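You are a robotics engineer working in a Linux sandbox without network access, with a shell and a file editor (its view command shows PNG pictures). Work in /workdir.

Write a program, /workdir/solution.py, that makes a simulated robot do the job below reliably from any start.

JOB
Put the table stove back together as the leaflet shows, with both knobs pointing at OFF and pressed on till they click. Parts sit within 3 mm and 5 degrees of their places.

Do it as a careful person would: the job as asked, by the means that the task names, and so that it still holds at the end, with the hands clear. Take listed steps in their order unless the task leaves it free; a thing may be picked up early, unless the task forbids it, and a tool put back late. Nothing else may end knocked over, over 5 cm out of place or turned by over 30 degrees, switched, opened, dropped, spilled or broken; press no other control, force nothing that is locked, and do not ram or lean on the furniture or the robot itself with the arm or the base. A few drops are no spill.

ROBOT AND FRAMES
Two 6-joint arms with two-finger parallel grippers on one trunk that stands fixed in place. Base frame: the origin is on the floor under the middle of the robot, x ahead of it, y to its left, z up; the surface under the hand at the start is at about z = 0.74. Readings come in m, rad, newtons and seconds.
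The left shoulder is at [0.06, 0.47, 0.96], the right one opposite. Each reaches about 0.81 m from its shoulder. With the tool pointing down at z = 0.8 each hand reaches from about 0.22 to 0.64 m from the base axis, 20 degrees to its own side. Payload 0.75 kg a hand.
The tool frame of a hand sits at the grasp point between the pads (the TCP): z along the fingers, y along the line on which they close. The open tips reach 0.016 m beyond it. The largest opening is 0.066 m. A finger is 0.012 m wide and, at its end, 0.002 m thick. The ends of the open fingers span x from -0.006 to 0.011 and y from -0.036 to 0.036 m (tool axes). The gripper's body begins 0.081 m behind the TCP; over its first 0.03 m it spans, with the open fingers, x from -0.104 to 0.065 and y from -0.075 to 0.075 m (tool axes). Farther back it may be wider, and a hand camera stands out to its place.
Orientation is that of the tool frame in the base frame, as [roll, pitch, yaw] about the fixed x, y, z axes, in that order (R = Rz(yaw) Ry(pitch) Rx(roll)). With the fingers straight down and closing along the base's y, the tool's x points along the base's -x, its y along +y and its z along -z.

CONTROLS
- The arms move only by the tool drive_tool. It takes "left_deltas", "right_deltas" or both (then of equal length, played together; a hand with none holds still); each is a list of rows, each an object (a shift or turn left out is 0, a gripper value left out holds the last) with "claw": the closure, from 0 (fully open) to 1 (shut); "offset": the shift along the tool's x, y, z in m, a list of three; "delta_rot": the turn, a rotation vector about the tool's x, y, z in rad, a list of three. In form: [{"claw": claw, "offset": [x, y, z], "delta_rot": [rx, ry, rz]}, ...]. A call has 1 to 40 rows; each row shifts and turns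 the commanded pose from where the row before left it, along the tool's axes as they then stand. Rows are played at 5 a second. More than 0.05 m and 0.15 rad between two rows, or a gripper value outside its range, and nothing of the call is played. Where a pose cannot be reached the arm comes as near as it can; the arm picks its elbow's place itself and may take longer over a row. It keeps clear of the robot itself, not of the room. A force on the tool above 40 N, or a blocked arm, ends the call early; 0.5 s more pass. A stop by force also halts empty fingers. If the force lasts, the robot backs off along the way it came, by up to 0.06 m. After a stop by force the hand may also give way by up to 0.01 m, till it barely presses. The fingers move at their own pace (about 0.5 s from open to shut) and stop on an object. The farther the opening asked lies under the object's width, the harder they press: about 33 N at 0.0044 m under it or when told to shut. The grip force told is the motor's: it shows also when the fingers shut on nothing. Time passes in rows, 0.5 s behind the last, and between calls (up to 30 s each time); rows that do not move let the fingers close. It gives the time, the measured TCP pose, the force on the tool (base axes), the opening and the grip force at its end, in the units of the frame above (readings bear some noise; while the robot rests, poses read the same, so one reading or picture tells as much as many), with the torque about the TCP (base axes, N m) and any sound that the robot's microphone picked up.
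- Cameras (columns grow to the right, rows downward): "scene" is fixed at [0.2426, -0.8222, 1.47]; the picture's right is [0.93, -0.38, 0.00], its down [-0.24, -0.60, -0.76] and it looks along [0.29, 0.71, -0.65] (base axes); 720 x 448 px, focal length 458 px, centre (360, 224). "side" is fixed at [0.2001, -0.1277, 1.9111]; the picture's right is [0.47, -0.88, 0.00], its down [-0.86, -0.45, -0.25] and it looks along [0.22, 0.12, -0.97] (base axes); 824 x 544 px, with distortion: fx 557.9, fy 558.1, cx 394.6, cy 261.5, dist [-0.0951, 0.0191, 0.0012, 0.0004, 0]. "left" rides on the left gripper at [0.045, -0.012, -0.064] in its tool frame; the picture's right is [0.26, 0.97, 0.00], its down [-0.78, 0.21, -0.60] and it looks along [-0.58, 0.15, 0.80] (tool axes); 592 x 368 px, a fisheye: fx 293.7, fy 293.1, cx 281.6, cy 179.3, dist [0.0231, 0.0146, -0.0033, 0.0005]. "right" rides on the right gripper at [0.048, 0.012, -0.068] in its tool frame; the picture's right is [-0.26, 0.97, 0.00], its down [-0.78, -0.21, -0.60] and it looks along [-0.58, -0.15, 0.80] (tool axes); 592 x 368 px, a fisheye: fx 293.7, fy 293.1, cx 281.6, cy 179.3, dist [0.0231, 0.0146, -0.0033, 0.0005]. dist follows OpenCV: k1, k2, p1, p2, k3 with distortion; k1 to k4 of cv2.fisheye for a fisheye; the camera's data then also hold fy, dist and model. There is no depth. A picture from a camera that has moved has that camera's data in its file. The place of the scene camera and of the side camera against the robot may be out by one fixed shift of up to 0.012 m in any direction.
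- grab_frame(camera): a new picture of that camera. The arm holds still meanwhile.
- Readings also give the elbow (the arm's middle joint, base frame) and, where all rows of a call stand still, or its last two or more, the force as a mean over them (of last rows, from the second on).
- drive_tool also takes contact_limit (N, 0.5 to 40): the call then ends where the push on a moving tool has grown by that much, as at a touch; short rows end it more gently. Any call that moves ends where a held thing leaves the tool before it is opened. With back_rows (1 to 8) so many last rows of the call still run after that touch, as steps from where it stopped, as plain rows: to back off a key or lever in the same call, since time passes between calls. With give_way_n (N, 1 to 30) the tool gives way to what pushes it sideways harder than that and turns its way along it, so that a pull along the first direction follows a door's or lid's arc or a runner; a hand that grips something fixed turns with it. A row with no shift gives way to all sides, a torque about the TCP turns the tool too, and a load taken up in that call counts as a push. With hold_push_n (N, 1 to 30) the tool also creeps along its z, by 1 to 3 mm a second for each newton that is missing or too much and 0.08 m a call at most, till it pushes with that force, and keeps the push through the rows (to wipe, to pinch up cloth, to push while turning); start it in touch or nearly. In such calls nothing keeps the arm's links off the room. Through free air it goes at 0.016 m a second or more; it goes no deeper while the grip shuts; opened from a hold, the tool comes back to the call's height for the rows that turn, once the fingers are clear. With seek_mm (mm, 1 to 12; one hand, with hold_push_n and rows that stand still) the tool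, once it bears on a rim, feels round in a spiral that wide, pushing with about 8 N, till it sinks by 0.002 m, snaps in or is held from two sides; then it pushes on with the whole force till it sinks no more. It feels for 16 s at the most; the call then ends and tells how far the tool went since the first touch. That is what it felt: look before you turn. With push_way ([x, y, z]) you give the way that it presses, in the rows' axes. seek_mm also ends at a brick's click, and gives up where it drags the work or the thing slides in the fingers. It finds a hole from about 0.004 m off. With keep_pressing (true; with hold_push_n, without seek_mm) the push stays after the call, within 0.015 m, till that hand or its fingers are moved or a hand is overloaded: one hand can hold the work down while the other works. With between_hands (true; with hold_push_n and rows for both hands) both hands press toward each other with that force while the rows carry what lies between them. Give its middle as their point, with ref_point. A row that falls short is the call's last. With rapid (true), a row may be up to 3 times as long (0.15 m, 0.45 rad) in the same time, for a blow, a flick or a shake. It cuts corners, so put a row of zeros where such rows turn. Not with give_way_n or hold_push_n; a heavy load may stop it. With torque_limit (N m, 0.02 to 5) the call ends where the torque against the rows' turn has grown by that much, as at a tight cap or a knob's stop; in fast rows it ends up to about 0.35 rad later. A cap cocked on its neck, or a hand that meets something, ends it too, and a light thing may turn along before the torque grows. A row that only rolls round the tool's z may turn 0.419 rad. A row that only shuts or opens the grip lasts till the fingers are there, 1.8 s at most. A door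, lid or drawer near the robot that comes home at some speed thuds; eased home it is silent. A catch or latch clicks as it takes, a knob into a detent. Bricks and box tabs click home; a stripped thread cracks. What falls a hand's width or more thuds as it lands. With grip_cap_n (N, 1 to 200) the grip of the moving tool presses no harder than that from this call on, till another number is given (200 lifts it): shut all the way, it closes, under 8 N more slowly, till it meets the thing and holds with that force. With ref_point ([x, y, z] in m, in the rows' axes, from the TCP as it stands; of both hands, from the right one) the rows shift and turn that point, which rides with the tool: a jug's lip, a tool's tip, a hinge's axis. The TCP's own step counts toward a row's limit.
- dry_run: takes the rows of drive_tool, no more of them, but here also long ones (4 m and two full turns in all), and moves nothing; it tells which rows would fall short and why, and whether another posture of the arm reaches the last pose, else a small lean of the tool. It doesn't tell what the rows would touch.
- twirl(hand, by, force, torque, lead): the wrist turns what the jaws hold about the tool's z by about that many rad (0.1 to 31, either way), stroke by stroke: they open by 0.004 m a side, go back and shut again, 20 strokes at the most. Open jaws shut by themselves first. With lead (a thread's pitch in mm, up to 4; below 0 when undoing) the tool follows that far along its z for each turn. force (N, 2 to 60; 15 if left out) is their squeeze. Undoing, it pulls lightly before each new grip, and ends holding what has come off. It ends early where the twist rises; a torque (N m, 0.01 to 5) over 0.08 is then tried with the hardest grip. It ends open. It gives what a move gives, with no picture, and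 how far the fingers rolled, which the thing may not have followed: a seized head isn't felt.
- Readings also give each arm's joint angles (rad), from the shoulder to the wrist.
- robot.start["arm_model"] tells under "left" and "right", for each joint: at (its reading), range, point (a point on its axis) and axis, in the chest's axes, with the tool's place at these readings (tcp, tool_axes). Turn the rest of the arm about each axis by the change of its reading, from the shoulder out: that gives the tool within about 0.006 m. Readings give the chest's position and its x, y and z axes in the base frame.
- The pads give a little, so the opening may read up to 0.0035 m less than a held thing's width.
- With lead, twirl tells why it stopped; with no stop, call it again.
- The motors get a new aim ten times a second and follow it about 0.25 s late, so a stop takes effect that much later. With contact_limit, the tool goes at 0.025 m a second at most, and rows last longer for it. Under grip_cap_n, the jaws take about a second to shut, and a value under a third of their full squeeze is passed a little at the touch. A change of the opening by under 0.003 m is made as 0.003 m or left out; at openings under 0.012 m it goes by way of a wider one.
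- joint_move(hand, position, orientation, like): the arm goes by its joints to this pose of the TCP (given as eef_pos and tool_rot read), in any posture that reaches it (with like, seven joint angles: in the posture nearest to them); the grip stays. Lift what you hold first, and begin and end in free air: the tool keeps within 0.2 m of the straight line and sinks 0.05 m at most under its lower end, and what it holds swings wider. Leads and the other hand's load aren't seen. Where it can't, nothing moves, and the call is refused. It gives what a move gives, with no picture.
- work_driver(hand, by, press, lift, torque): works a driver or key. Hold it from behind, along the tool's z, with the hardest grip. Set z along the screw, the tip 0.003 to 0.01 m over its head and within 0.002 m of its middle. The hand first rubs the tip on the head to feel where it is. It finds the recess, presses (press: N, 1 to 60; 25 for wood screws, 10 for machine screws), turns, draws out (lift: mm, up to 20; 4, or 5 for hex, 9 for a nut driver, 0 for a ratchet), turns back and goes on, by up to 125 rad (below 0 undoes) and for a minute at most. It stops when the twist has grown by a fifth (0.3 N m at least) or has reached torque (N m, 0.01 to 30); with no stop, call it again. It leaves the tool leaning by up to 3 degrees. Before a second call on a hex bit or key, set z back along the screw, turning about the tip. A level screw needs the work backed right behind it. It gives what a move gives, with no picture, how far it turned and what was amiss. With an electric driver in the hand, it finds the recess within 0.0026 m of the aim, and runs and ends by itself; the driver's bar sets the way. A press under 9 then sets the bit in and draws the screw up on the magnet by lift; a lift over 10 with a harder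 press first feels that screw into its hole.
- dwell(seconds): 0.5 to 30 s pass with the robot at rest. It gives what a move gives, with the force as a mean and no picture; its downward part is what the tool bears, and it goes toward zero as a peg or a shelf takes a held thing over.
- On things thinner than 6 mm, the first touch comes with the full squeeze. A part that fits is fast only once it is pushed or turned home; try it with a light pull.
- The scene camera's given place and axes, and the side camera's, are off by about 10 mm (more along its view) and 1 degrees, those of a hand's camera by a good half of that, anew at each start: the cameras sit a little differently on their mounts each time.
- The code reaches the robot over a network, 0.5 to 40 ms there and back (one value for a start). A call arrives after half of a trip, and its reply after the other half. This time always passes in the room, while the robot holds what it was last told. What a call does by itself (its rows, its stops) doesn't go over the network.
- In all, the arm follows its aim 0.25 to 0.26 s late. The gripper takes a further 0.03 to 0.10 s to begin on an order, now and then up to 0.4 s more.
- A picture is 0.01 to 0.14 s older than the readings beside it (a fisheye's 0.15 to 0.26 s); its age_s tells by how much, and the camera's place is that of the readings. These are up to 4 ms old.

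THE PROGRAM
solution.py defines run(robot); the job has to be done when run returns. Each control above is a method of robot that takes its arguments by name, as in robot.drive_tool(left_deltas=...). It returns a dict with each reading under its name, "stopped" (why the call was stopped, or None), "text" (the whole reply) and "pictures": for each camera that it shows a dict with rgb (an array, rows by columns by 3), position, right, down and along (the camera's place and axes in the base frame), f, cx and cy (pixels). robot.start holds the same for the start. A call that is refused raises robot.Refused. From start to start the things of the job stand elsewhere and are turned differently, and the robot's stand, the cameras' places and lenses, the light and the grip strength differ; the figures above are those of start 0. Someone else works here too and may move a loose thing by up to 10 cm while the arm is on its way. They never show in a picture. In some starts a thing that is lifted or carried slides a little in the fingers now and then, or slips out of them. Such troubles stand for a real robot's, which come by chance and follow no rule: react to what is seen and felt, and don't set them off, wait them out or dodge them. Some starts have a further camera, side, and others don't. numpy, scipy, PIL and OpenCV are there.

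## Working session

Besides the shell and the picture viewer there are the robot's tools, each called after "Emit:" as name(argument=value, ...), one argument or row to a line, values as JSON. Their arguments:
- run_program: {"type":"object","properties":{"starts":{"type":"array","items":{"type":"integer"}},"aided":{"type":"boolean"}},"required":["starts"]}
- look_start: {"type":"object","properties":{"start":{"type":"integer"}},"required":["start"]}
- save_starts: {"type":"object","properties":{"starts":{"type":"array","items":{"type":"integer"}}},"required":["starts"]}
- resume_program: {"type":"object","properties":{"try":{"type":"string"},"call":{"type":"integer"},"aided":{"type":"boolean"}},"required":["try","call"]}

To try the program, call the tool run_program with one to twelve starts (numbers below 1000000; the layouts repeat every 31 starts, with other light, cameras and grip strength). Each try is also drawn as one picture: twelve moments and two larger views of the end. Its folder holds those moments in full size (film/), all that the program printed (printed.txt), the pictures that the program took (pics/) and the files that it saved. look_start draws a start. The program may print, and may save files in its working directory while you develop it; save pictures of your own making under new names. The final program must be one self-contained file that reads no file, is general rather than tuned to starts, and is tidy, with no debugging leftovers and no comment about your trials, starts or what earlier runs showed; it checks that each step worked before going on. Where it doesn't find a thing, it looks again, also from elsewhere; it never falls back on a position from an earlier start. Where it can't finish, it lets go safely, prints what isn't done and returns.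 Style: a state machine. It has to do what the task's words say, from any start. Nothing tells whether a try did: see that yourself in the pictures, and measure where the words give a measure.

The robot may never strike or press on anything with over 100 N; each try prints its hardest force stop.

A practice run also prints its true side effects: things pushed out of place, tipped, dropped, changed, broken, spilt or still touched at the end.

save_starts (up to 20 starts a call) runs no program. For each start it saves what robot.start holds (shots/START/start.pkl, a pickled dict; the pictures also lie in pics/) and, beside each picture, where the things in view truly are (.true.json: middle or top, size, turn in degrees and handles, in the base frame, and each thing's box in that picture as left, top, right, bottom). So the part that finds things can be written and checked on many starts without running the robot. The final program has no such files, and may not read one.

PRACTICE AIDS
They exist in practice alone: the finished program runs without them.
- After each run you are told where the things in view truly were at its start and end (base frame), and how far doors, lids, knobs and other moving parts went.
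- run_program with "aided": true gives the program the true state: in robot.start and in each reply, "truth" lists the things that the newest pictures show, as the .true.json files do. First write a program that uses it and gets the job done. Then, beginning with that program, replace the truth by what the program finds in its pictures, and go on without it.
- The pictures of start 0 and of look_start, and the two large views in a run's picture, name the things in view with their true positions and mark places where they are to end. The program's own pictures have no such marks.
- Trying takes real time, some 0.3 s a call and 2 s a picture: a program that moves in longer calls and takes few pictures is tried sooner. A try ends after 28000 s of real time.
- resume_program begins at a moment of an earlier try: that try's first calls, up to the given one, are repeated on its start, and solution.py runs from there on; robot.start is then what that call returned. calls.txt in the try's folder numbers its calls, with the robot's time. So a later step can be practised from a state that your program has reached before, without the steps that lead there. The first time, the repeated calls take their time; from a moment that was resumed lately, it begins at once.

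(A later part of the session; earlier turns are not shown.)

Emit:
run_program(
  starts=[112,113,114,115,116,117,118,119,120,121,122,123],
)

```text
start 112: the program ran to its end; ended at 862 s after 576 calls; force stops 0; side effects: none; picture: runs/038_start112/film.png
truly, at the start (base frame, m): table stove middle [0.56, 0.0, 0.782], turned -90.0 degrees; drip bowl middle [0.419, 0.432, 0.757], turned 107.0 degrees; pan support middle [0.643, 0.42, 0.766], turned -98.0 degrees; small burner middle [0.358, 0.166, 0.768], turned -89.0 degrees; small burner cap middle [0.36, 0.086, 0.755], turned -89.0 degrees; drip bowl middle [0.41, -0.365, 0.757], turned -90.0 degrees; pan support middle [0.598, -0.365, 0.767], turned -45.0 degrees; large burner middle [0.325, -0.236, 0.76], turned -116.0 degrees; large burner cap middle [0.349, -0.153, 0.755], turned -169.0 degrees; stove knob middle [0.361, 0.027, 0.762], turned -124.0 degrees; stove knob middle [0.363, -0.035, 0.762], turned -54.0 degrees; narrow white board middle [0.362, -0.004, 0.744], turned -89.0 degrees; long white board middle [0.504, 0.366, 0.744], turned -86.0 degrees; long grey board middle [0.51, -0.365, 0.744], turned -90.0 degrees
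truly, at the end (base frame, m): table stove middle [0.56, 0.0, 0.782], turned -90.0 degrees; drip bowl middle [0.586, 0.122, 0.8], turned 25.0 degrees; pan support middle [0.586, 0.123, 0.827], turned -135.0 degrees; small burner middle [0.586, 0.123, 0.805], turned -107.0 degrees; small burner cap middle [0.586, 0.123, 0.826], turned -69.0 degrees; drip bowl middle [0.585, -0.122, 0.8], turned -115.0 degrees; pan support middle [0.585, -0.122, 0.827], turned -45.0 degrees; large burner middle [0.586, -0.121, 0.805], turned 114.0 degrees; large burner cap middle [0.586, -0.122, 0.826], turned -139.0 degrees; stove knob middle [0.464, 0.033, 0.824], turned -91.0 degrees; stove knob middle [0.464, -0.033, 0.824], turned -89.0 degrees; white cake box right front ear middle [0.411, 0.65, 0.741], turned to -0.0 degrees (shut 90.0, open 0.0); long grey board middle [0.51, -0.365, 0.744], turned -90.0 degrees; long white board middle [0.504, 0.366, 0.744], turned -86.0 degrees; white cake box right side middle [0.518, 0.65, 0.741], turned to -0.0 degrees (shut 90.0, open 0.0); white cake box inner wall middle [0.358, 0.76, 0.741], turned to -0.0 degrees (shut 90.0, open 0.0)
truly, parts that move: white cake box right side turns from 90 (shut) to 0 (open) degrees: -0 at the start, -0 to -0 on the way, -0 at the end; white cake box right back ear turns from 90 (shut) to 0 (open) degrees: 0 at the start, 0 to 0 on the way, 0 at the end; white cake box right front ear turns from 90 (shut) to 0 (open) degrees: -0 at the start, -0 to -0 on the way, -0 at the end; white cake box inner wall turns from 90 (shut) to 0 (open) degrees: -0 at the start, -0 to -0 on the way, -0 at the end; white cake box right lid wing turns from 90 (shut) to 0 (open) degrees: 0 at the start, 0 to 0 on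 the way, 0 at the end

start 113: the program ran to its end; ended at 755 s after 521 calls; force stops 0; side effects: none; picture: runs/038_start113/film.png
truly, at the start (base frame, m): table stove middle [0.56, -0.1, 0.782], turned -90.0 degrees; drip bowl middle [0.418, 0.277, 0.757], turned -76.0 degrees; pan support middle [0.666, 0.384, 0.765], turned -152.0 degrees; small burner middle [0.385, 0.149, 0.764], turned 4.0 degrees; small burner cap middle [0.358, -0.009, 0.755], turned -91.0 degrees; drip bowl middle [0.359, -0.53, 0.757], turned -77.0 degrees; pan support middle [0.561, -0.442, 0.767], turned 92.0 degrees; large burner middle [0.364, -0.327, 0.76], turned 79.0 degrees; large burner cap middle [0.354, -0.189, 0.755], turned -91.0 degrees; stove knob middle [0.357, -0.068, 0.762], turned -126.0 degrees; stove knob middle [0.355, -0.13, 0.762], turned -56.0 degrees; narrow white board middle [0.356, -0.099, 0.744], turned -91.0 degrees
truly, at the end (base frame, m): table stove middle [0.56, -0.1, 0.782], turned -90.0 degrees; drip bowl middle [0.586, 0.022, 0.8], turned 15.0 degrees; pan support middle [0.585, 0.022, 0.827], turned 135.0 degrees; small burner middle [0.587, 0.022, 0.805], turned 40.0 degrees; small burner cap middle [0.587, 0.022, 0.826], turned -104.0 degrees; drip bowl middle [0.585, -0.223, 0.8], turned -152.0 degrees; pan support middle [0.586, -0.222, 0.827], turned 135.0 degrees; large burner middle [0.586, -0.222, 0.805], turned 28.0 degrees; large burner cap middle [0.586, -0.222, 0.826], turned -131.0 degrees; stove knob middle [0.464, -0.067, 0.824], turned -90.0 degrees; stove knob middle [0.464, -0.133, 0.824], turned -90.0 degrees; white cake box right front ear middle [0.411, 0.55, 0.741], turned to -0.0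 degrees (shut 90.0, open 0.0); long grey board middle [0.51, -0.465, 0.744], turned -90.0 degrees; white cake box inner wall middle [0.358, 0.66, 0.741], turned to -0.0 degrees (shut 90.0, open 0.0); white cake box wall top middle [0.385, 0.66, 0.741], turned to -0.0 degrees (shut 90.0, open 0.0); white cake box front wall middle [0.412, 0.66, 0.741], turned to -0.0 degrees (shut 90.0, open 0.0)
truly, parts that move: white cake box right side turns from 90 (shut) to 0 (open) degrees: -0 at the start, -0 to -0 on the way, -0 at the end; white cake box right back ear turns from 90 (shut) to 0 (open) degrees: 0 at the start, 0 to 0 on the way, 0 at the end; white cake box right front ear turns from 90 (shut) to 0 (open) degrees: -0 at the start, -0 to -0 on the way, -0 at the end; white cake box inner wall turns from 90 (shut) to 0 (open) degrees: -0 at the start, -0 to -0 on the way, -0 at the end; white cake box wall top turns from 90 (shut) to 0 (open) degrees: -0 at the start, -0 to -0 on the way, -0 at the end; white cake box front wall turns from 90 (shut) to 0 (open) degrees: -0 at the start, -0 to -0 on the way, -0 at the end; white cake box right lid wing turns from 90 (shut) to 0 (open) degrees: 0 at the start, 0 to 0 on the way, 0 at the end

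start 114: the program ran to its end; ended at 800 s after 534 calls; force stops 0; side effects: none; picture: runs/038_start114/film.png
truly, at the start (base frame, m): table stove middle [0.56, 0.0, 0.782], turned -90.0 degrees; drip bowl middle [0.459, 0.364, 0.757], turned -85.0 degrees; pan support middle [0.678, 0.435, 0.765], turned 129.0 degrees; small burner middle [0.335, 0.236, 0.76], turned 128.0 degrees; small burner cap middle [0.363, 0.096, 0.755], turned -89.0 degrees; drip bowl middle [0.41, -0.365, 0.757], turned -90.0 degrees; pan support middle [0.598, -0.365, 0.767], turned -45.0 degrees; large burner middle [0.33, -0.176, 0.768], turned 2.0 degrees; large burner cap middle [0.366, -0.084, 0.755], turned -89.0 degrees; stove knob middle [0.364, 0.037, 0.762], turned -124.0 degrees; stove knob middle [0.365, -0.025, 0.762], turned -54.0 degrees; narrow white board middle [0.365, 0.006, 0.744], turned -89.0 degrees; long grey board middle [0.51, -0.365, 0.744], turned -90.0 degrees
truly, at the end (base frame, m): table stove middle [0.56, 0.0, 0.782], turned -90.0 degrees; drip bowl middle [0.585, 0.122, 0.8], turned -26.0 degrees; pan support middle [0.585, 0.122, 0.827], turned 45.0 degrees; small burner middle [0.587, 0.122, 0.805], turned -170.0 degrees; small burner cap middle [0.587, 0.122, 0.826], turned -71.0 degrees; drip bowl middle [0.585, -0.121, 0.8], turned -115.0 degrees; pan support middle [0.586, -0.122, 0.827], turned -45.0 degrees; large burner middle [0.586, -0.121, 0.805], turned 31.0 degrees; large burner cap middle [0.586, -0.121, 0.826], turned -100.0 degrees; stove knob middle [0.464, 0.033, 0.824], turned -90.0 degrees; stove knob middle [0.464, -0.033, 0.824], turned -90.0 degrees; white cake box right front ear middle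 [0.411, 0.649, 0.741], turned to -0.0 degrees (shut 90.0, open 0.0); long grey board middle [0.51, -0.365, 0.744], turned -90.0 degrees; long white board middle [0.527, 0.373, 0.744], turned -87.0 degrees; white cake box right side middle [0.518, 0.649, 0.741], turned to -0.0 degrees (shut 90.0, open 0.0); white cake box inner wall middle [0.358, 0.76, 0.741], turned to -0.0 degrees (shut 90.0, open 0.0)
truly, parts that move: white cake box right side turns from 90 (shut) to 0 (open) degrees: -0 at the start, -0 to -0 on the way, -0 at the end; white cake box right back ear turns from 90 (shut) to 0 (open) degrees: 0 at the start, 0 to 0 on the way, 0 at the end; white cake box right front ear turns from 90 (shut) to 0 (open) degrees: -0 at the start, -0 to -0 on the way, -0 at the end; white cake box inner wall turns from 90 (shut) to 0 (open) degrees: -0 at the start, -0 to -0 on the way, -0 at the end; white cake box right lid wing turns from 90 (shut) to 0 (open) degrees: 0 at the start, 0 to 0 on the way, 0 at the end

start 115: the program ran to its end; ended at 841 s after 561 calls; force stops 0; side effects: none; picture: runs/038_start115/film.png
truly, at the start (base frame, m): table stove middle [0.51, 0.1, 0.782], turned -90.0 degrees; drip bowl middle [0.383, 0.531, 0.757], turned -36.0 degrees; pan support middle [0.598, 0.545, 0.766], turned -92.0 degrees; small burner middle [0.314, 0.291, 0.768], turned -119.0 degrees; small burner cap middle [0.304, 0.191, 0.755], turned -88.0 degrees; drip bowl middle [0.328, -0.333, 0.757], turned -145.0 degrees; pan support middle [0.59, -0.242, 0.767], turned 93.0 degrees; large burner middle [0.317, -0.143, 0.765], turned -53.0 degrees; large burner cap middle [0.311, 0.011, 0.755], turned -88.0 degrees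; stove knob middle [0.306, 0.132, 0.762], turned -123.0 degrees; stove knob middle [0.309, 0.07, 0.762], turned -53.0 degrees; narrow white board middle [0.307, 0.101, 0.744], turned -88.0 degrees; long white board middle [0.478, 0.476, 0.744], turned -92.0 degrees; long grey board middle [0.466, -0.258, 0.744], turned -90.0 degrees
truly, at the end (base frame, m): table stove middle [0.51, 0.1, 0.782], turned -90.0 degrees; drip bowl middle [0.537, 0.223, 0.8], turned -124.0 degrees; pan support middle [0.535, 0.221, 0.827], turned -135.0 degrees; small burner middle [0.536, 0.222, 0.805], turned -156.0 degrees; small burner cap middle [0.536, 0.223, 0.826], turned -125.0 degrees; drip bowl middle [0.535, -0.022, 0.8], turned 94.0 degrees; pan support middle [0.534, -0.022, 0.827], turned 135.0 degrees; large burner middle [0.536, -0.022, 0.805], turned 56.0 degrees; large burner cap middle [0.535, -0.023, 0.826], turned -118.0 degrees; stove knob middle [0.414, 0.133, 0.824], turned -90.0 degrees; stove knob middle [0.414, 0.067, 0.824], turned -90.0 degrees; long white board middle [0.48, 0.477, 0.744], turned -92.0 degrees; long grey board middle [0.469, -0.257, 0.744], turned -90.0 degrees; folded orange t-shirt middle [0.605, -0.475, 0.771], turned -89.0 degrees; white cake box right front ear middle [0.361, 0.749, 0.741], turned to -0.0 degrees (shut 90.0, open 0.0); folded grey t-shirt middle [0.615, -0.471, 0.75], turned -91.0 degrees
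truly, parts that move: white cake box right side turns from 90 (shut) to 0 (open) degrees: -0 at the start, -0 to -0 on the way, -0 at the end; white cake box right back ear turns from 90 (shut) to 0 (open) degrees: 0 at the start, 0 to 0 on the way, 0 at the end; white cake box right front ear turns from 90 (shut) to 0 (open) degrees: -0 at the start, -0 to -0 on the way, -0 at the end; white cake box right lid wing turns from 90 (shut) to 0 (open) degrees: 0 at the start, 0 to 0 on the way, 0 at the end
left small cap: stopped in row 11 (left hand): the held thing left the tool; the commanded pose is now the measured one

start 116: the program ran to its end; ended at 820 s after 547 calls; force stops 0; side effects: none; picture: runs/038_start116/film.png
truly, at the start (base frame, m): table stove middle [0.56, 0.05, 0.782], turned -90.0 degrees; drip bowl middle [0.38, 0.441, 0.757], turned -179.0 degrees; pan support middle [0.681, 0.473, 0.766], turned 156.0 degrees; small burner middle [0.307, 0.238, 0.764], turned 87.0 degrees; small burner cap middle [0.342, 0.154, 0.755], turned -13.0 degrees; drip bowl middle [0.41, -0.315, 0.757], turned -90.0 degrees; pan support middle [0.598, -0.315, 0.767], turned -45.0 degrees; large burner middle [0.363, -0.192, 0.765], turned -116.0 degrees; large burner cap middle [0.365, -0.04, 0.755], turned -90.0 degrees; stove knob middle [0.365, 0.081, 0.762], turned -125.0 degrees; stove knob middle [0.365, 0.019, 0.762], turned -55.0 degrees; narrow white board middle [0.365, 0.05, 0.744], turned -90.0 degrees; long grey board middle [0.51, -0.315, 0.744], turned -90.0 degrees; long white board middle [0.52, 0.453, 0.744], turned -94.0 degrees
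truly, at the end (base frame, m): table stove middle [0.56, 0.05, 0.782], turned -90.0 degrees; drip bowl middle [0.586, 0.172, 0.8], turned -76.0 degrees; pan support middle [0.585, 0.172, 0.827], turned 135.0 degrees; small burner middle [0.586, 0.172, 0.805], turned -134.0 degrees; small burner cap middle [0.585, 0.172, 0.826], turned 34.0 degrees; drip bowl middle [0.587, -0.072, 0.8], turned -36.0 degrees; pan support middle [0.586, -0.072, 0.827], turned -45.0 degrees; large burner middle [0.586, -0.072, 0.805], turned 24.0 degrees; large burner cap middle [0.586, -0.072, 0.826], turned -80.0 degrees; stove knob middle [0.464, 0.083, 0.824], turned -90.0 degrees; stove knob middle [0.464, 0.017, 0.824], turned -89.0 degrees; long white board middle [0.52, 0.453, 0.744], turned -94.0 degrees; long grey board middle [0.51, -0.315, 0.744], turned -90.0 degrees; white cake box right front ear middle [0.411, 0.699, 0.741], turned to -0.0 degrees (shut 90.0, open 0.0); white cake box right side middle [0.518, 0.699, 0.741], turned to -0.0 degrees (shut 90.0, open 0.0); folded orange t-shirt middle [0.655, -0.525, 0.771], turned -89.0 degrees
truly, parts that move: white cake box right side turns from 90 (shut) to 0 (open) degrees: -0 at the start, -0 to -0 on the way, -0 at the end; white cake box right front ear turns from 90 (shut) to 0 (open) degrees: -0 at the start, -0 to -0 on the way, -0 at the end; white cake box inner wall turns from 90 (shut) to 0 (open) degrees: -0 at the start, -0 to -0 on the way, -0 at the end; white cake box right back ear turns from 90 (shut) to 0 (open) degrees: 0 at the start, 0 to 0 on the way, 0 at the end; white cake box right lid wing turns from 90 (shut) to 0 (open) degrees: 0 at the start, 0 to 0 on the way, 0 at the end; white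 cake box front wall turns from 90 (shut) to 0 (open) degrees: -0 at the start, -0 to -0 on the way, -0 at the end

start 117: the program ran to its end; ended at 861 s after 598 calls; force stops 0; side effects: none; picture: runs/038_start117/film.png
truly, at the start (base frame, m): table stove middle [0.51, -0.05, 0.782], turned -90.0 degrees; drip bowl middle [0.39, 0.338, 0.757], turned -85.0 degrees; pan support middle [0.618, 0.371, 0.767], turned -7.0 degrees; small burner middle [0.289, 0.146, 0.768], turned 53.0 degrees; small burner cap middle [0.315, 0.04, 0.755], turned -90.0 degrees; drip bowl middle [0.36, -0.415, 0.757], turned -90.0 degrees; pan support middle [0.548, -0.415, 0.767], turned -45.0 degrees; large burner middle [0.288, -0.247, 0.768], turned -14.0 degrees; large burner cap middle [0.315, -0.14, 0.755], turned -90.0 degrees; stove knob middle [0.315, -0.019, 0.762], turned -125.0 degrees; stove knob middle [0.315, -0.081, 0.762], turned -55.0 degrees; narrow white board middle [0.315, -0.05, 0.744], turned -90.0 degrees; long white board middle [0.49, 0.347, 0.744], turned -85.0 degrees; long grey board middle [0.46, -0.415, 0.744], turned -90.0 degrees
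truly, at the end (base frame, m): table stove middle [0.51, -0.05, 0.782], turned -90.0 degrees; drip bowl middle [0.535, 0.073, 0.8], turned -66.0 degrees; pan support middle [0.534, 0.072, 0.827], turned -45.0 degrees; small burner middle [0.536, 0.072, 0.805], turned 115.0 degrees; small burner cap middle [0.536, 0.072, 0.826], turned -71.0 degrees; drip bowl middle [0.536, -0.171, 0.8], turned -115.0 degrees; pan support middle [0.535, -0.171, 0.827], turned -45.0 degrees; large burner middle [0.536, -0.172, 0.805], turned 14.0 degrees; large burner cap middle [0.536, -0.173, 0.826], turned -61.0 degrees; stove knob middle [0.414, -0.017, 0.824], turned -90.0 degrees; stove knob middle [0.414, -0.083, 0.824], turned -90.0 degrees; white cake box right front ear middle [0.361, 0.6, 0.741], turned to -0.0 degrees (shut 90.0, open 0.0); long grey board middle [0.46, -0.415, 0.744], turned -90.0 degrees; white cake box right side middle [0.468, 0.6, 0.741], turned to -0.0 degrees (shut 90.0, open 0.0); long white board middle [0.49, 0.347, 0.744], turned -85.0 degrees; white cake box inner wall middle [0.308, 0.71, 0.741], turned to -0.0 degrees (shut 90.0, open 0.0)
truly, parts that move: white cake box right side turns from 90 (shut) to 0 (open) degrees: -0 at the start, -0 to -0 on the way, -0 at the end; white cake box right front ear turns from 90 (shut) to 0 (open) degrees: -0 at the start, -0 to -0 on the way, -0 at the end; white cake box inner wall turns from 90 (shut) to 0 (open) degrees: -0 at the start, -0 to -0 on the way, -0 at the end; white cake box right back ear turns from 90 (shut) to 0 (open) degrees: 0 at the start, 0 to 0 on the way, 0 at the end; white cake box wall top turns from 90 (shut) to 0 (open) degrees: -0 at the start, -0 to -0 on the way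, -0 at the end; white cake box right lid wing turns from 90 (shut) to 0 (open) degrees: 0 at the start, 0 to 0 on the way, 0 at the end

start 118: the program ran to its end; ended at 874 s after 581 calls; force stops 0; side effects: none; picture: runs/038_start118/film.png
truly, at the start (base frame, m): table stove middle [0.56, 0.0, 0.782], turned -90.0 degrees; drip bowl middle [0.416, 0.39, 0.757], turned -93.0 degrees; pan support middle [0.668, 0.444, 0.765], turned 17.0 degrees; small burner middle [0.346, 0.153, 0.768], turned 5.0 degrees; small burner cap middle [0.365, 0.09, 0.755], turned -90.0 degrees; drip bowl middle [0.359, -0.434, 0.757], turned 168.0 degrees; pan support middle [0.598, -0.365, 0.767], turned -45.0 degrees; large burner middle [0.338, -0.238, 0.764], turned -180.0 degrees; large burner cap middle [0.356, -0.11, 0.755], turned 1.0 degrees; stove knob middle [0.365, 0.031, 0.762], turned -125.0 degrees; stove knob middle [0.365, -0.031, 0.762], turned -55.0 degrees; narrow white board middle [0.365, 0.0, 0.744], turned -90.0 degrees; long grey board middle [0.51, -0.365, 0.744], turned -90.0 degrees; long white board middle [0.516, 0.384, 0.744], turned -93.0 degrees
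truly, at the end (base frame, m): table stove middle [0.56, 0.0, 0.782], turned -90.0 degrees; drip bowl middle [0.586, 0.122, 0.8], turned -34.0 degrees; pan support middle [0.587, 0.122, 0.827], turned -45.0 degrees; small burner middle [0.587, 0.122, 0.805], turned -23.0 degrees; small burner cap middle [0.587, 0.121, 0.826], turned -79.0 degrees; drip bowl middle [0.585, -0.122, 0.8], turned -25.0 degrees; pan support middle [0.586, -0.122, 0.827], turned -45.0 degrees; large burner middle [0.586, -0.122, 0.805], turned -59.0 degrees; large burner cap middle [0.585, -0.123, 0.826], turned 12.0 degrees; stove knob middle [0.464, 0.033, 0.824], turned -90.0 degrees; stove knob middle [0.464, -0.033, 0.824], turned -90.0 degrees; white cake box right front ear middle [0.411, 0.649, 0.741], turned to -0.0 degrees (shut 90.0, open 0.0); long white board middle [0.516, 0.384, 0.744], turned -93.0 degrees; long grey board middle [0.51, -0.365, 0.744], turned -90.0 degrees; white cake box right side middle [0.518, 0.649, 0.741], turned to -0.0 degrees (shut 90.0, open 0.0); white cake box inner wall middle [0.358, 0.76, 0.741], turned to -0.0 degrees (shut 90.0, open 0.0)
truly, parts that move: white cake box right side turns from 90 (shut) to 0 (open) degrees: -0 at the start, -0 to -0 on the way, -0 at the end; white cake box right front ear turns from 90 (shut) to 0 (open) degrees: -0 at the start, -0 to -0 on the way, -0 at the end; white cake box inner wall turns from 90 (shut) to 0 (open) degrees: -0 at the start, -0 to -0 on the way, -0 at the end; white cake box right back ear turns from 90 (shut) to 0 (open) degrees: 0 at the start, 0 to 0 on the way, 0 at the end; white cake box front wall turns from 90 (shut) to 0 (open) degrees: -0 at the start, -0 to -0 on the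 way, -0 at the end; white cake box right lid wing turns from 90 (shut) to 0 (open) degrees: 0 at the start, 0 to 0 on the way, 0 at the end

start 119: the program ran to its end; ended at 911 s after 632 calls; force stops 0; side effects: none; picture: runs/038_start119/film.png
truly, at the start (base frame, m): table stove middle [0.51, 0.0, 0.782], turned -90.0 degrees; drip bowl middle [0.347, 0.43, 0.757], turned -171.0 degrees; pan support middle [0.64, 0.411, 0.767], turned 50.0 degrees; small burner middle [0.308, 0.247, 0.762], turned -168.0 degrees; small burner cap middle [0.316, 0.093, 0.755], turned -93.0 degrees; drip bowl middle [0.36, -0.365, 0.757], turned -90.0 degrees; pan support middle [0.548, -0.365, 0.767], turned -45.0 degrees; large burner middle [0.323, -0.24, 0.76], turned -161.0 degrees; large burner cap middle [0.295, -0.138, 0.755], turned -172.0 degrees; stove knob middle [0.313, 0.034, 0.762], turned -128.0 degrees; stove knob middle [0.31, -0.028, 0.762], turned -58.0 degrees; narrow white board middle [0.311, 0.003, 0.744], turned -93.0 degrees; long white board middle [0.481, 0.388, 0.744], turned -84.0 degrees
truly, at the end (base frame, m): table stove middle [0.51, 0.0, 0.782], turned -90.0 degrees; drip bowl middle [0.535, 0.122, 0.8], turned -65.0 degrees; pan support middle [0.537, 0.122, 0.827], turned 45.0 degrees; small burner middle [0.536, 0.122, 0.805], turned 86.0 degrees; small burner cap middle [0.536, 0.122, 0.826], turned -64.0 degrees; drip bowl middle [0.536, -0.122, 0.8], turned -115.0 degrees; pan support middle [0.535, -0.123, 0.827], turned -45.0 degrees; large burner middle [0.536, -0.122, 0.805], turned 169.0 degrees; large burner cap middle [0.536, -0.122, 0.826], turned 108.0 degrees; stove knob middle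 [0.414, 0.033, 0.824], turned -90.0 degrees; stove knob middle [0.414, -0.033, 0.824], turned -90.0 degrees; long grey board middle [0.46, -0.365, 0.744], turned -90.0 degrees; white cake box right front ear middle [0.361, 0.649, 0.741], turned to -0.0 degrees (shut 90.0, open 0.0); long white board middle [0.481, 0.388, 0.744], turned -84.0 degrees; white cake box right side middle [0.468, 0.649, 0.741], turned to -0.0 degrees (shut 90.0, open 0.0); white cake box inner wall middle [0.308, 0.76, 0.741], turned to -0.0 degrees (shut 90.0, open 0.0)
truly, parts that move: white cake box right side turns from 90 (shut) to 0 (open) degrees: -0 at the start, -0 to -0 on the way, -0 at the end; white cake box right back ear turns from 90 (shut) to 0 (open) degrees: 0 at the start, 0 to 0 on the way, 0 at the end; white cake box right front ear turns from 90 (shut) to 0 (open) degrees: -0 at the start, -0 to -0 on the way, -0 at the end; white cake box inner wall turns from 90 (shut) to 0 (open) degrees: -0 at the start, -0 to -0 on the way, -0 at the end; white cake box front wall turns from 90 (shut) to 0 (open) degrees: -0 at the start, -0 to -0 on the way, -0 at the end; white cake box right lid wing turns from 90 (shut) to 0 (open) degrees: 0 at the start, 0 to 0 on the way, 0 at the end; white cake box back wall turns from 90 (shut) to 0 (open) degrees: 0 at the start, 0 to 0 on the way, 0 at the end

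start 120: the program ran to its end; ended at 951 s after 618 calls; force stops 0; side effects: none; picture: runs/038_start120/film.png
truly, at the start (base frame, m): table stove middle [0.56, 0.0, 0.782], turned -90.0 degrees; drip bowl middle [0.387, 0.397, 0.757], turned -91.0 degrees; pan support middle [0.65, 0.383, 0.767], turned -179.0 degrees; small burner middle [0.379, 0.247, 0.76], turned -8.0 degrees; small burner cap middle [0.363, 0.087, 0.755], turned -92.0 degrees; drip bowl middle [0.378, -0.435, 0.757], turned 176.0 degrees; pan support middle [0.598, -0.365, 0.767], turned -45.0 degrees; large burner middle [0.368, -0.19, 0.768], turned 155.0 degrees; large burner cap middle [0.357, -0.093, 0.755], turned -92.0 degrees; stove knob middle [0.361, 0.028, 0.762], turned -127.0 degrees; stove knob middle [0.359, -0.034, 0.762], turned -57.0 degrees; narrow white board middle [0.36, -0.003, 0.744], turned -92.0 degrees; long grey board middle [0.51, -0.365, 0.744], turned -90.0 degrees
truly, at the end (base frame, m): table stove middle [0.558, 0.001, 0.782], turned -89.0 degrees; drip bowl middle [0.582, 0.123, 0.8], turned 117.0 degrees; pan support middle [0.582, 0.124, 0.827], turned 135.0 degrees; small burner middle [0.582, 0.124, 0.805], turned -54.0 degrees; small burner cap middle [0.582, 0.125, 0.826], turned -81.0 degrees; drip bowl middle [0.585, -0.121, 0.8], turned 94.0 degrees; pan support middle [0.584, -0.119, 0.827], turned -45.0 degrees; large burner middle [0.585, -0.12, 0.805], turned 116.0 degrees; large burner cap middle [0.585, -0.121, 0.826], turned -121.0 degrees; stove knob middle [0.461, 0.033, 0.824], turned -90.0 degrees; stove knob middle [0.462, -0.033, 0.824], turned -89.0 degrees; long white board middle [0.487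, 0.395, 0.744], turned -91.0 degrees; white cake box right front ear middle [0.411, 0.65, 0.741], turned to -0.0 degrees (shut 90.0, open 0.0); long grey board middle [0.51, -0.365, 0.744], turned -90.0 degrees; white cake box right side middle [0.518, 0.65, 0.741], turned to -0.0 degrees (shut 90.0, open 0.0); white cake box inner wall middle [0.358, 0.76, 0.741], turned to -0.0 degrees (shut 90.0, open 0.0)
truly, parts that move: white cake box right side turns from 90 (shut) to 0 (open) degrees: -0 at the start, -0 to -0 on the way, -0 at the end; white cake box right back ear turns from 90 (shut) to 0 (open) degrees: 0 at the start, 0 to 0 on the way, 0 at the end; white cake box right front ear turns from 90 (shut) to 0 (open) degrees: -0 at the start, -0 to -0 on the way, -0 at the end; white cake box inner wall turns from 90 (shut) to 0 (open) degrees: -0 at the start, -0 to -0 on the way, -0 at the end; white cake box right lid wing turns from 90 (shut) to 0 (open) degrees: 0 at the start, 0 to 0 on the way, 0 at the end

start 121: the program ran to its end; ended at 837 s after 550 calls; force stops 0; side effects: none; picture: runs/038_start121/film.png
truly, at the start (base frame, m): table stove middle [0.51, 0.05, 0.782], turned -90.0 degrees; drip bowl middle [0.351, 0.448, 0.757], turned 88.0 degrees; pan support middle [0.61, 0.497, 0.767], turned 97.0 degrees; small burner middle [0.296, 0.205, 0.768], turned -118.0 degrees; small burner cap middle [0.315, 0.134, 0.755], turned -88.0 degrees; drip bowl middle [0.36, -0.315, 0.757], turned -90.0 degrees; pan support middle [0.548, -0.315, 0.767], turned -45.0 degrees; large burner middle [0.297, -0.142, 0.768], turned 138.0 degrees; large burner cap middle [0.321, -0.046, 0.755], turned -88.0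 degrees; stove knob middle [0.317, 0.075, 0.762], turned -123.0 degrees; stove knob middle [0.319, 0.013, 0.762], turned -53.0 degrees; narrow white board middle [0.318, 0.044, 0.744], turned -88.0 degrees; long grey board middle [0.46, -0.315, 0.744], turned -90.0 degrees
truly, at the end (base frame, m): table stove middle [0.51, 0.05, 0.782], turned -90.0 degrees; drip bowl middle [0.536, 0.172, 0.8], turned -64.0 degrees; pan support middle [0.535, 0.172, 0.827], turned 45.0 degrees; small burner middle [0.536, 0.172, 0.805], turned -68.0 degrees; small burner cap middle [0.536, 0.173, 0.826], turned -58.0 degrees; drip bowl middle [0.535, -0.074, 0.8], turned -145.0 degrees; pan support middle [0.536, -0.072, 0.827], turned -45.0 degrees; large burner middle [0.536, -0.072, 0.805], turned 87.0 degrees; large burner cap middle [0.536, -0.072, 0.826], turned -87.0 degrees; stove knob middle [0.414, 0.083, 0.824], turned -90.0 degrees; stove knob middle [0.414, 0.017, 0.824], turned -90.0 degrees; long white board middle [0.48, 0.448, 0.744], turned -77.0 degrees; long grey board middle [0.46, -0.315, 0.744], turned -90.0 degrees; white cake box right front ear middle [0.361, 0.699, 0.741], turned to -0.0 degrees (shut 90.0, open 0.0); folded orange t-shirt middle [0.605, -0.525, 0.771], turned -89.0 degrees; white cake box right side middle [0.468, 0.699, 0.741], turned to -0.0 degrees (shut 90.0, open 0.0)
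truly, parts that move: white cake box right side turns from 90 (shut) to 0 (open) degrees: -0 at the start, -0 to -0 on the way, -0 at the end; white cake box right front ear turns from 90 (shut) to 0 (open) degrees: -0 at the start, -0 to -0 on the way, -0 at the end; white cake box inner wall turns from 90 (shut) to 0 (open) degrees: -0 at the start, -0 to -0 on the way, -0 at the end; white cake box right back ear turns from 90 (shut) to 0 (open) degrees: 0 at the start, 0 to 0 on the way, 0 at the end; white cake box right lid wing turns from 90 (shut) to 0 (open) degrees: 0 at the start, 0 to 0 on the way, 0 at the end

start 122: the program ran to its end; ended at 885 s after 585 calls; force stops 0; side effects: none; picture: runs/038_start122/film.png
truly, at the start (base frame, m): table stove middle [0.56, 0.0, 0.782], turned -90.0 degrees; drip bowl middle [0.393, 0.376, 0.757], turned -94.0 degrees; pan support middle [0.7, 0.396, 0.765], turned 99.0 degrees; small burner middle [0.321, 0.253, 0.76], turned 58.0 degrees; small burner cap middle [0.362, 0.116, 0.755], turned -117.0 degrees; drip bowl middle [0.362, -0.371, 0.757], turned 11.0 degrees; pan support middle [0.598, -0.365, 0.767], turned -45.0 degrees; large burner middle [0.366, -0.226, 0.76], turned 165.0 degrees; large burner cap middle [0.367, -0.142, 0.755], turned 0.0 degrees; stove knob middle [0.364, 0.033, 0.762], turned -128.0 degrees; stove knob middle [0.361, -0.028, 0.762], turned -58.0 degrees; narrow white board middle [0.362, 0.003, 0.744], turned -93.0 degrees; long white board middle [0.528, 0.369, 0.744], turned -91.0 degrees; long grey board middle [0.51, -0.365, 0.744], turned -90.0 degrees
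truly, at the end (base frame, m): table stove middle [0.56, 0.0, 0.782], turned -90.0 degrees; drip bowl middle [0.586, 0.122, 0.8], turned 0.0 degrees; pan support middle [0.586, 0.123, 0.827], turned 45.0 degrees; small burner middle [0.586, 0.122, 0.805], turned -124.0 degrees; small burner cap middle [0.585, 0.122, 0.826], turned -137.0 degrees; drip bowl middle [0.586, -0.122, 0.8], turned -94.0 degrees; pan support middle [0.585, -0.121, 0.827], turned -45.0 degrees; large burner middle [0.586, -0.122, 0.805], turned 106.0 degrees; large burner cap middle [0.585, -0.122, 0.826], turned 31.0 degrees; stove knob middle [0.464, 0.033, 0.824], turned -90.0 degrees; stove knob middle [0.464, -0.033, 0.824], turned -89.0 degrees; white cake box right front ear middle [0.411, 0.65, 0.741], turned to -0.0 degrees (shut 90.0, open 0.0); long grey board middle [0.51, -0.365, 0.744], turned -90.0 degrees; long white board middle [0.528, 0.369, 0.744], turned -91.0 degrees; white cake box right side middle [0.518, 0.65, 0.741], turned to -0.0 degrees (shut 90.0, open 0.0); white cake box inner wall middle [0.358, 0.76, 0.741], turned to -0.0 degrees (shut 90.0, open 0.0)
truly, parts that move: white cake box right side turns from 90 (shut) to 0 (open) degrees: -0 at the start, -0 to -0 on the way, -0 at the end; white cake box right front ear turns from 90 (shut) to 0 (open) degrees: -0 at the start, -0 to -0 on the way, -0 at the end; white cake box inner wall turns from 90 (shut) to 0 (open) degrees: -0 at the start, -0 to -0 on the way, -0 at the end; white cake box right back ear turns from 90 (shut) to 0 (open) degrees: 0 at the start, 0 to 0 on the way, 0 at the end; white cake box right lid wing turns from 90 (shut) to 0 (open) degrees: 0 at the start, 0 to 0 on the way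, 0 at the end

start 123: the program ran to its end; ended at 805 s after 541 calls; force stops 0; side effects: none; picture: runs/038_start123/film.png
truly, at the start (base frame, m): table stove middle [0.56, 0.0, 0.782], turned -90.0 degrees; drip bowl middle [0.426, 0.478, 0.757], turned -78.0 degrees; pan support middle [0.664, 0.397, 0.767], turned 85.0 degrees; small burner middle [0.372, 0.205, 0.768], turned -167.0 degrees; small burner cap middle [0.368, 0.086, 0.755], turned -91.0 degrees; drip bowl middle [0.41, -0.365, 0.757], turned -90.0 degrees; pan support middle [0.598, -0.365, 0.767], turned -45.0 degrees; large burner middle [0.331, -0.201, 0.768], turned -52.0 degrees; large burner cap middle [0.365, -0.093, 0.755], turned -91.0 degrees; stove knob middle [0.367, 0.028, 0.762], turned -126.0 degrees; stove knob middle [0.366, -0.034, 0.762], turned -56.0 degrees; narrow white board middle [0.366, -0.003, 0.744], turned -91.0 degrees; long grey board middle [0.51, -0.365, 0.744], turned -90.0 degrees
truly, at the end (base frame, m): table stove middle [0.56, 0.0, 0.782], turned -90.0 degrees; drip bowl middle [0.585, 0.123, 0.8], turned 25.0 degrees; pan support middle [0.586, 0.122, 0.827], turned 45.0 degrees; small burner middle [0.586, 0.122, 0.805], turned 163.0 degrees; small burner cap middle [0.587, 0.122, 0.826], turned -81.0 degrees; drip bowl middle [0.586, -0.122, 0.8], turned -115.0 degrees; pan support middle [0.586, -0.121, 0.827], turned -45.0 degrees; large burner middle [0.586, -0.122, 0.805], turned -13.0 degrees; large burner cap middle [0.586, -0.122, 0.826], turned -111.0 degrees; stove knob middle [0.464, 0.033, 0.824], turned -90.0 degrees; stove knob middle [0.464, -0.033, 0.824], turned -89.0 degrees; white cake box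 right front ear middle [0.411, 0.65, 0.741], turned to -0.0 degrees (shut 90.0, open 0.0); long white board middle [0.5, 0.395, 0.744], turned -84.0 degrees; long grey board middle [0.51, -0.365, 0.744], turned -90.0 degrees; white cake box right side middle [0.518, 0.65, 0.741], turned to -0.0 degrees (shut 90.0, open 0.0); white cake box inner wall middle [0.358, 0.76, 0.741], turned to -0.0 degrees (shut 90.0, open 0.0)
truly, parts that move: white cake box right side turns from 90 (shut) to 0 (open) degrees: -0 at the start, -0 to -0 on the way, -0 at the end; white cake box right back ear turns from 90 (shut) to 0 (open) degrees: 0 at the start, 0 to 0 on the way, 0 at the end; white cake box right front ear turns from 90 (shut) to 0 (open) degrees: -0 at the start, -0 to -0 on the way, -0 at the end; white cake box inner wall turns from 90 (shut) to 0 (open) degrees: -0 at the start, -0 to -0 on the way, -0 at the end; white cake box right lid wing turns from 90 (shut) to 0 (open) degrees: 0 at the start, 0 to 0 on the way, 0 at the end
```

```bash
cd /workdir/dev; cat t_end.py; ls /workdir/runs/038_start120 /workdir/runs/038_start120/film; head -5 /workdir/runs/038_start120/calls.txt | cut -c1-200; cat /workdir/runs/038_start1*/printed.txt | head -30
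```

```text
exec(open('/workdir/dev/t_lib.py').read())
import collections
R=collections.defaultdict(list)
for run in sorted(glob.glob('runs/'+sys.argv[1]+'_start*')):
    L=load(run.split('/')[1]); last={}
    for e in L['pics']:
        T=e['truth'] or []; st=[t for t in T if t['name']=='table stove']
        if not st: continue
        S=pose([*st[0]['centre'][:2],STOVE_Z],rot_z((st[0]['yaw']+90)*DEG))
        for t in T:
            c=apply(inverse(S),t['centre'])*1000; sg=np.sign(c[1]); c[:2]-=(-96,33*sg) if t['name']=='stove knob' else (26,122.4*sg)
            if norm(c[:2])<8 and t['name'] in NAMES.values() and c[2]<21: last[t['name'].replace('small ','').replace('large ',''),sg]=c[:2]
    for (n,sg),c in last.items(): R[n].append(c)
for n,c in R.items():
    c=np.array(c); print(n,len(c),'mean',c.mean(0),'r',np.sort(np.hypot(*c.T))[-20:])
print(np.array(R['drip bowl']).T)
/workdir/runs/038_start120:
calls.txt
film
film.png
pics
printed.txt
solution.py

/workdir/runs/038_start120/film:
00_0s.png
01_27s.png
02_76s.png
03_106s.png
04_178s.png
05_221s.png
06_308s.png
07_386s.png
08_543s.png
09_677s.png
10_879s.png
11_951s.png
1 5.5 s drive_tool
2 9.3 s drive_tool
3 10.2 s drive_tool
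4 12.3 s drive_tool
5 13.3 s drive_tool
left small cap: stopped in row 11 (left hand): the held thing left the tool; the commanded pose is now the measured one
```

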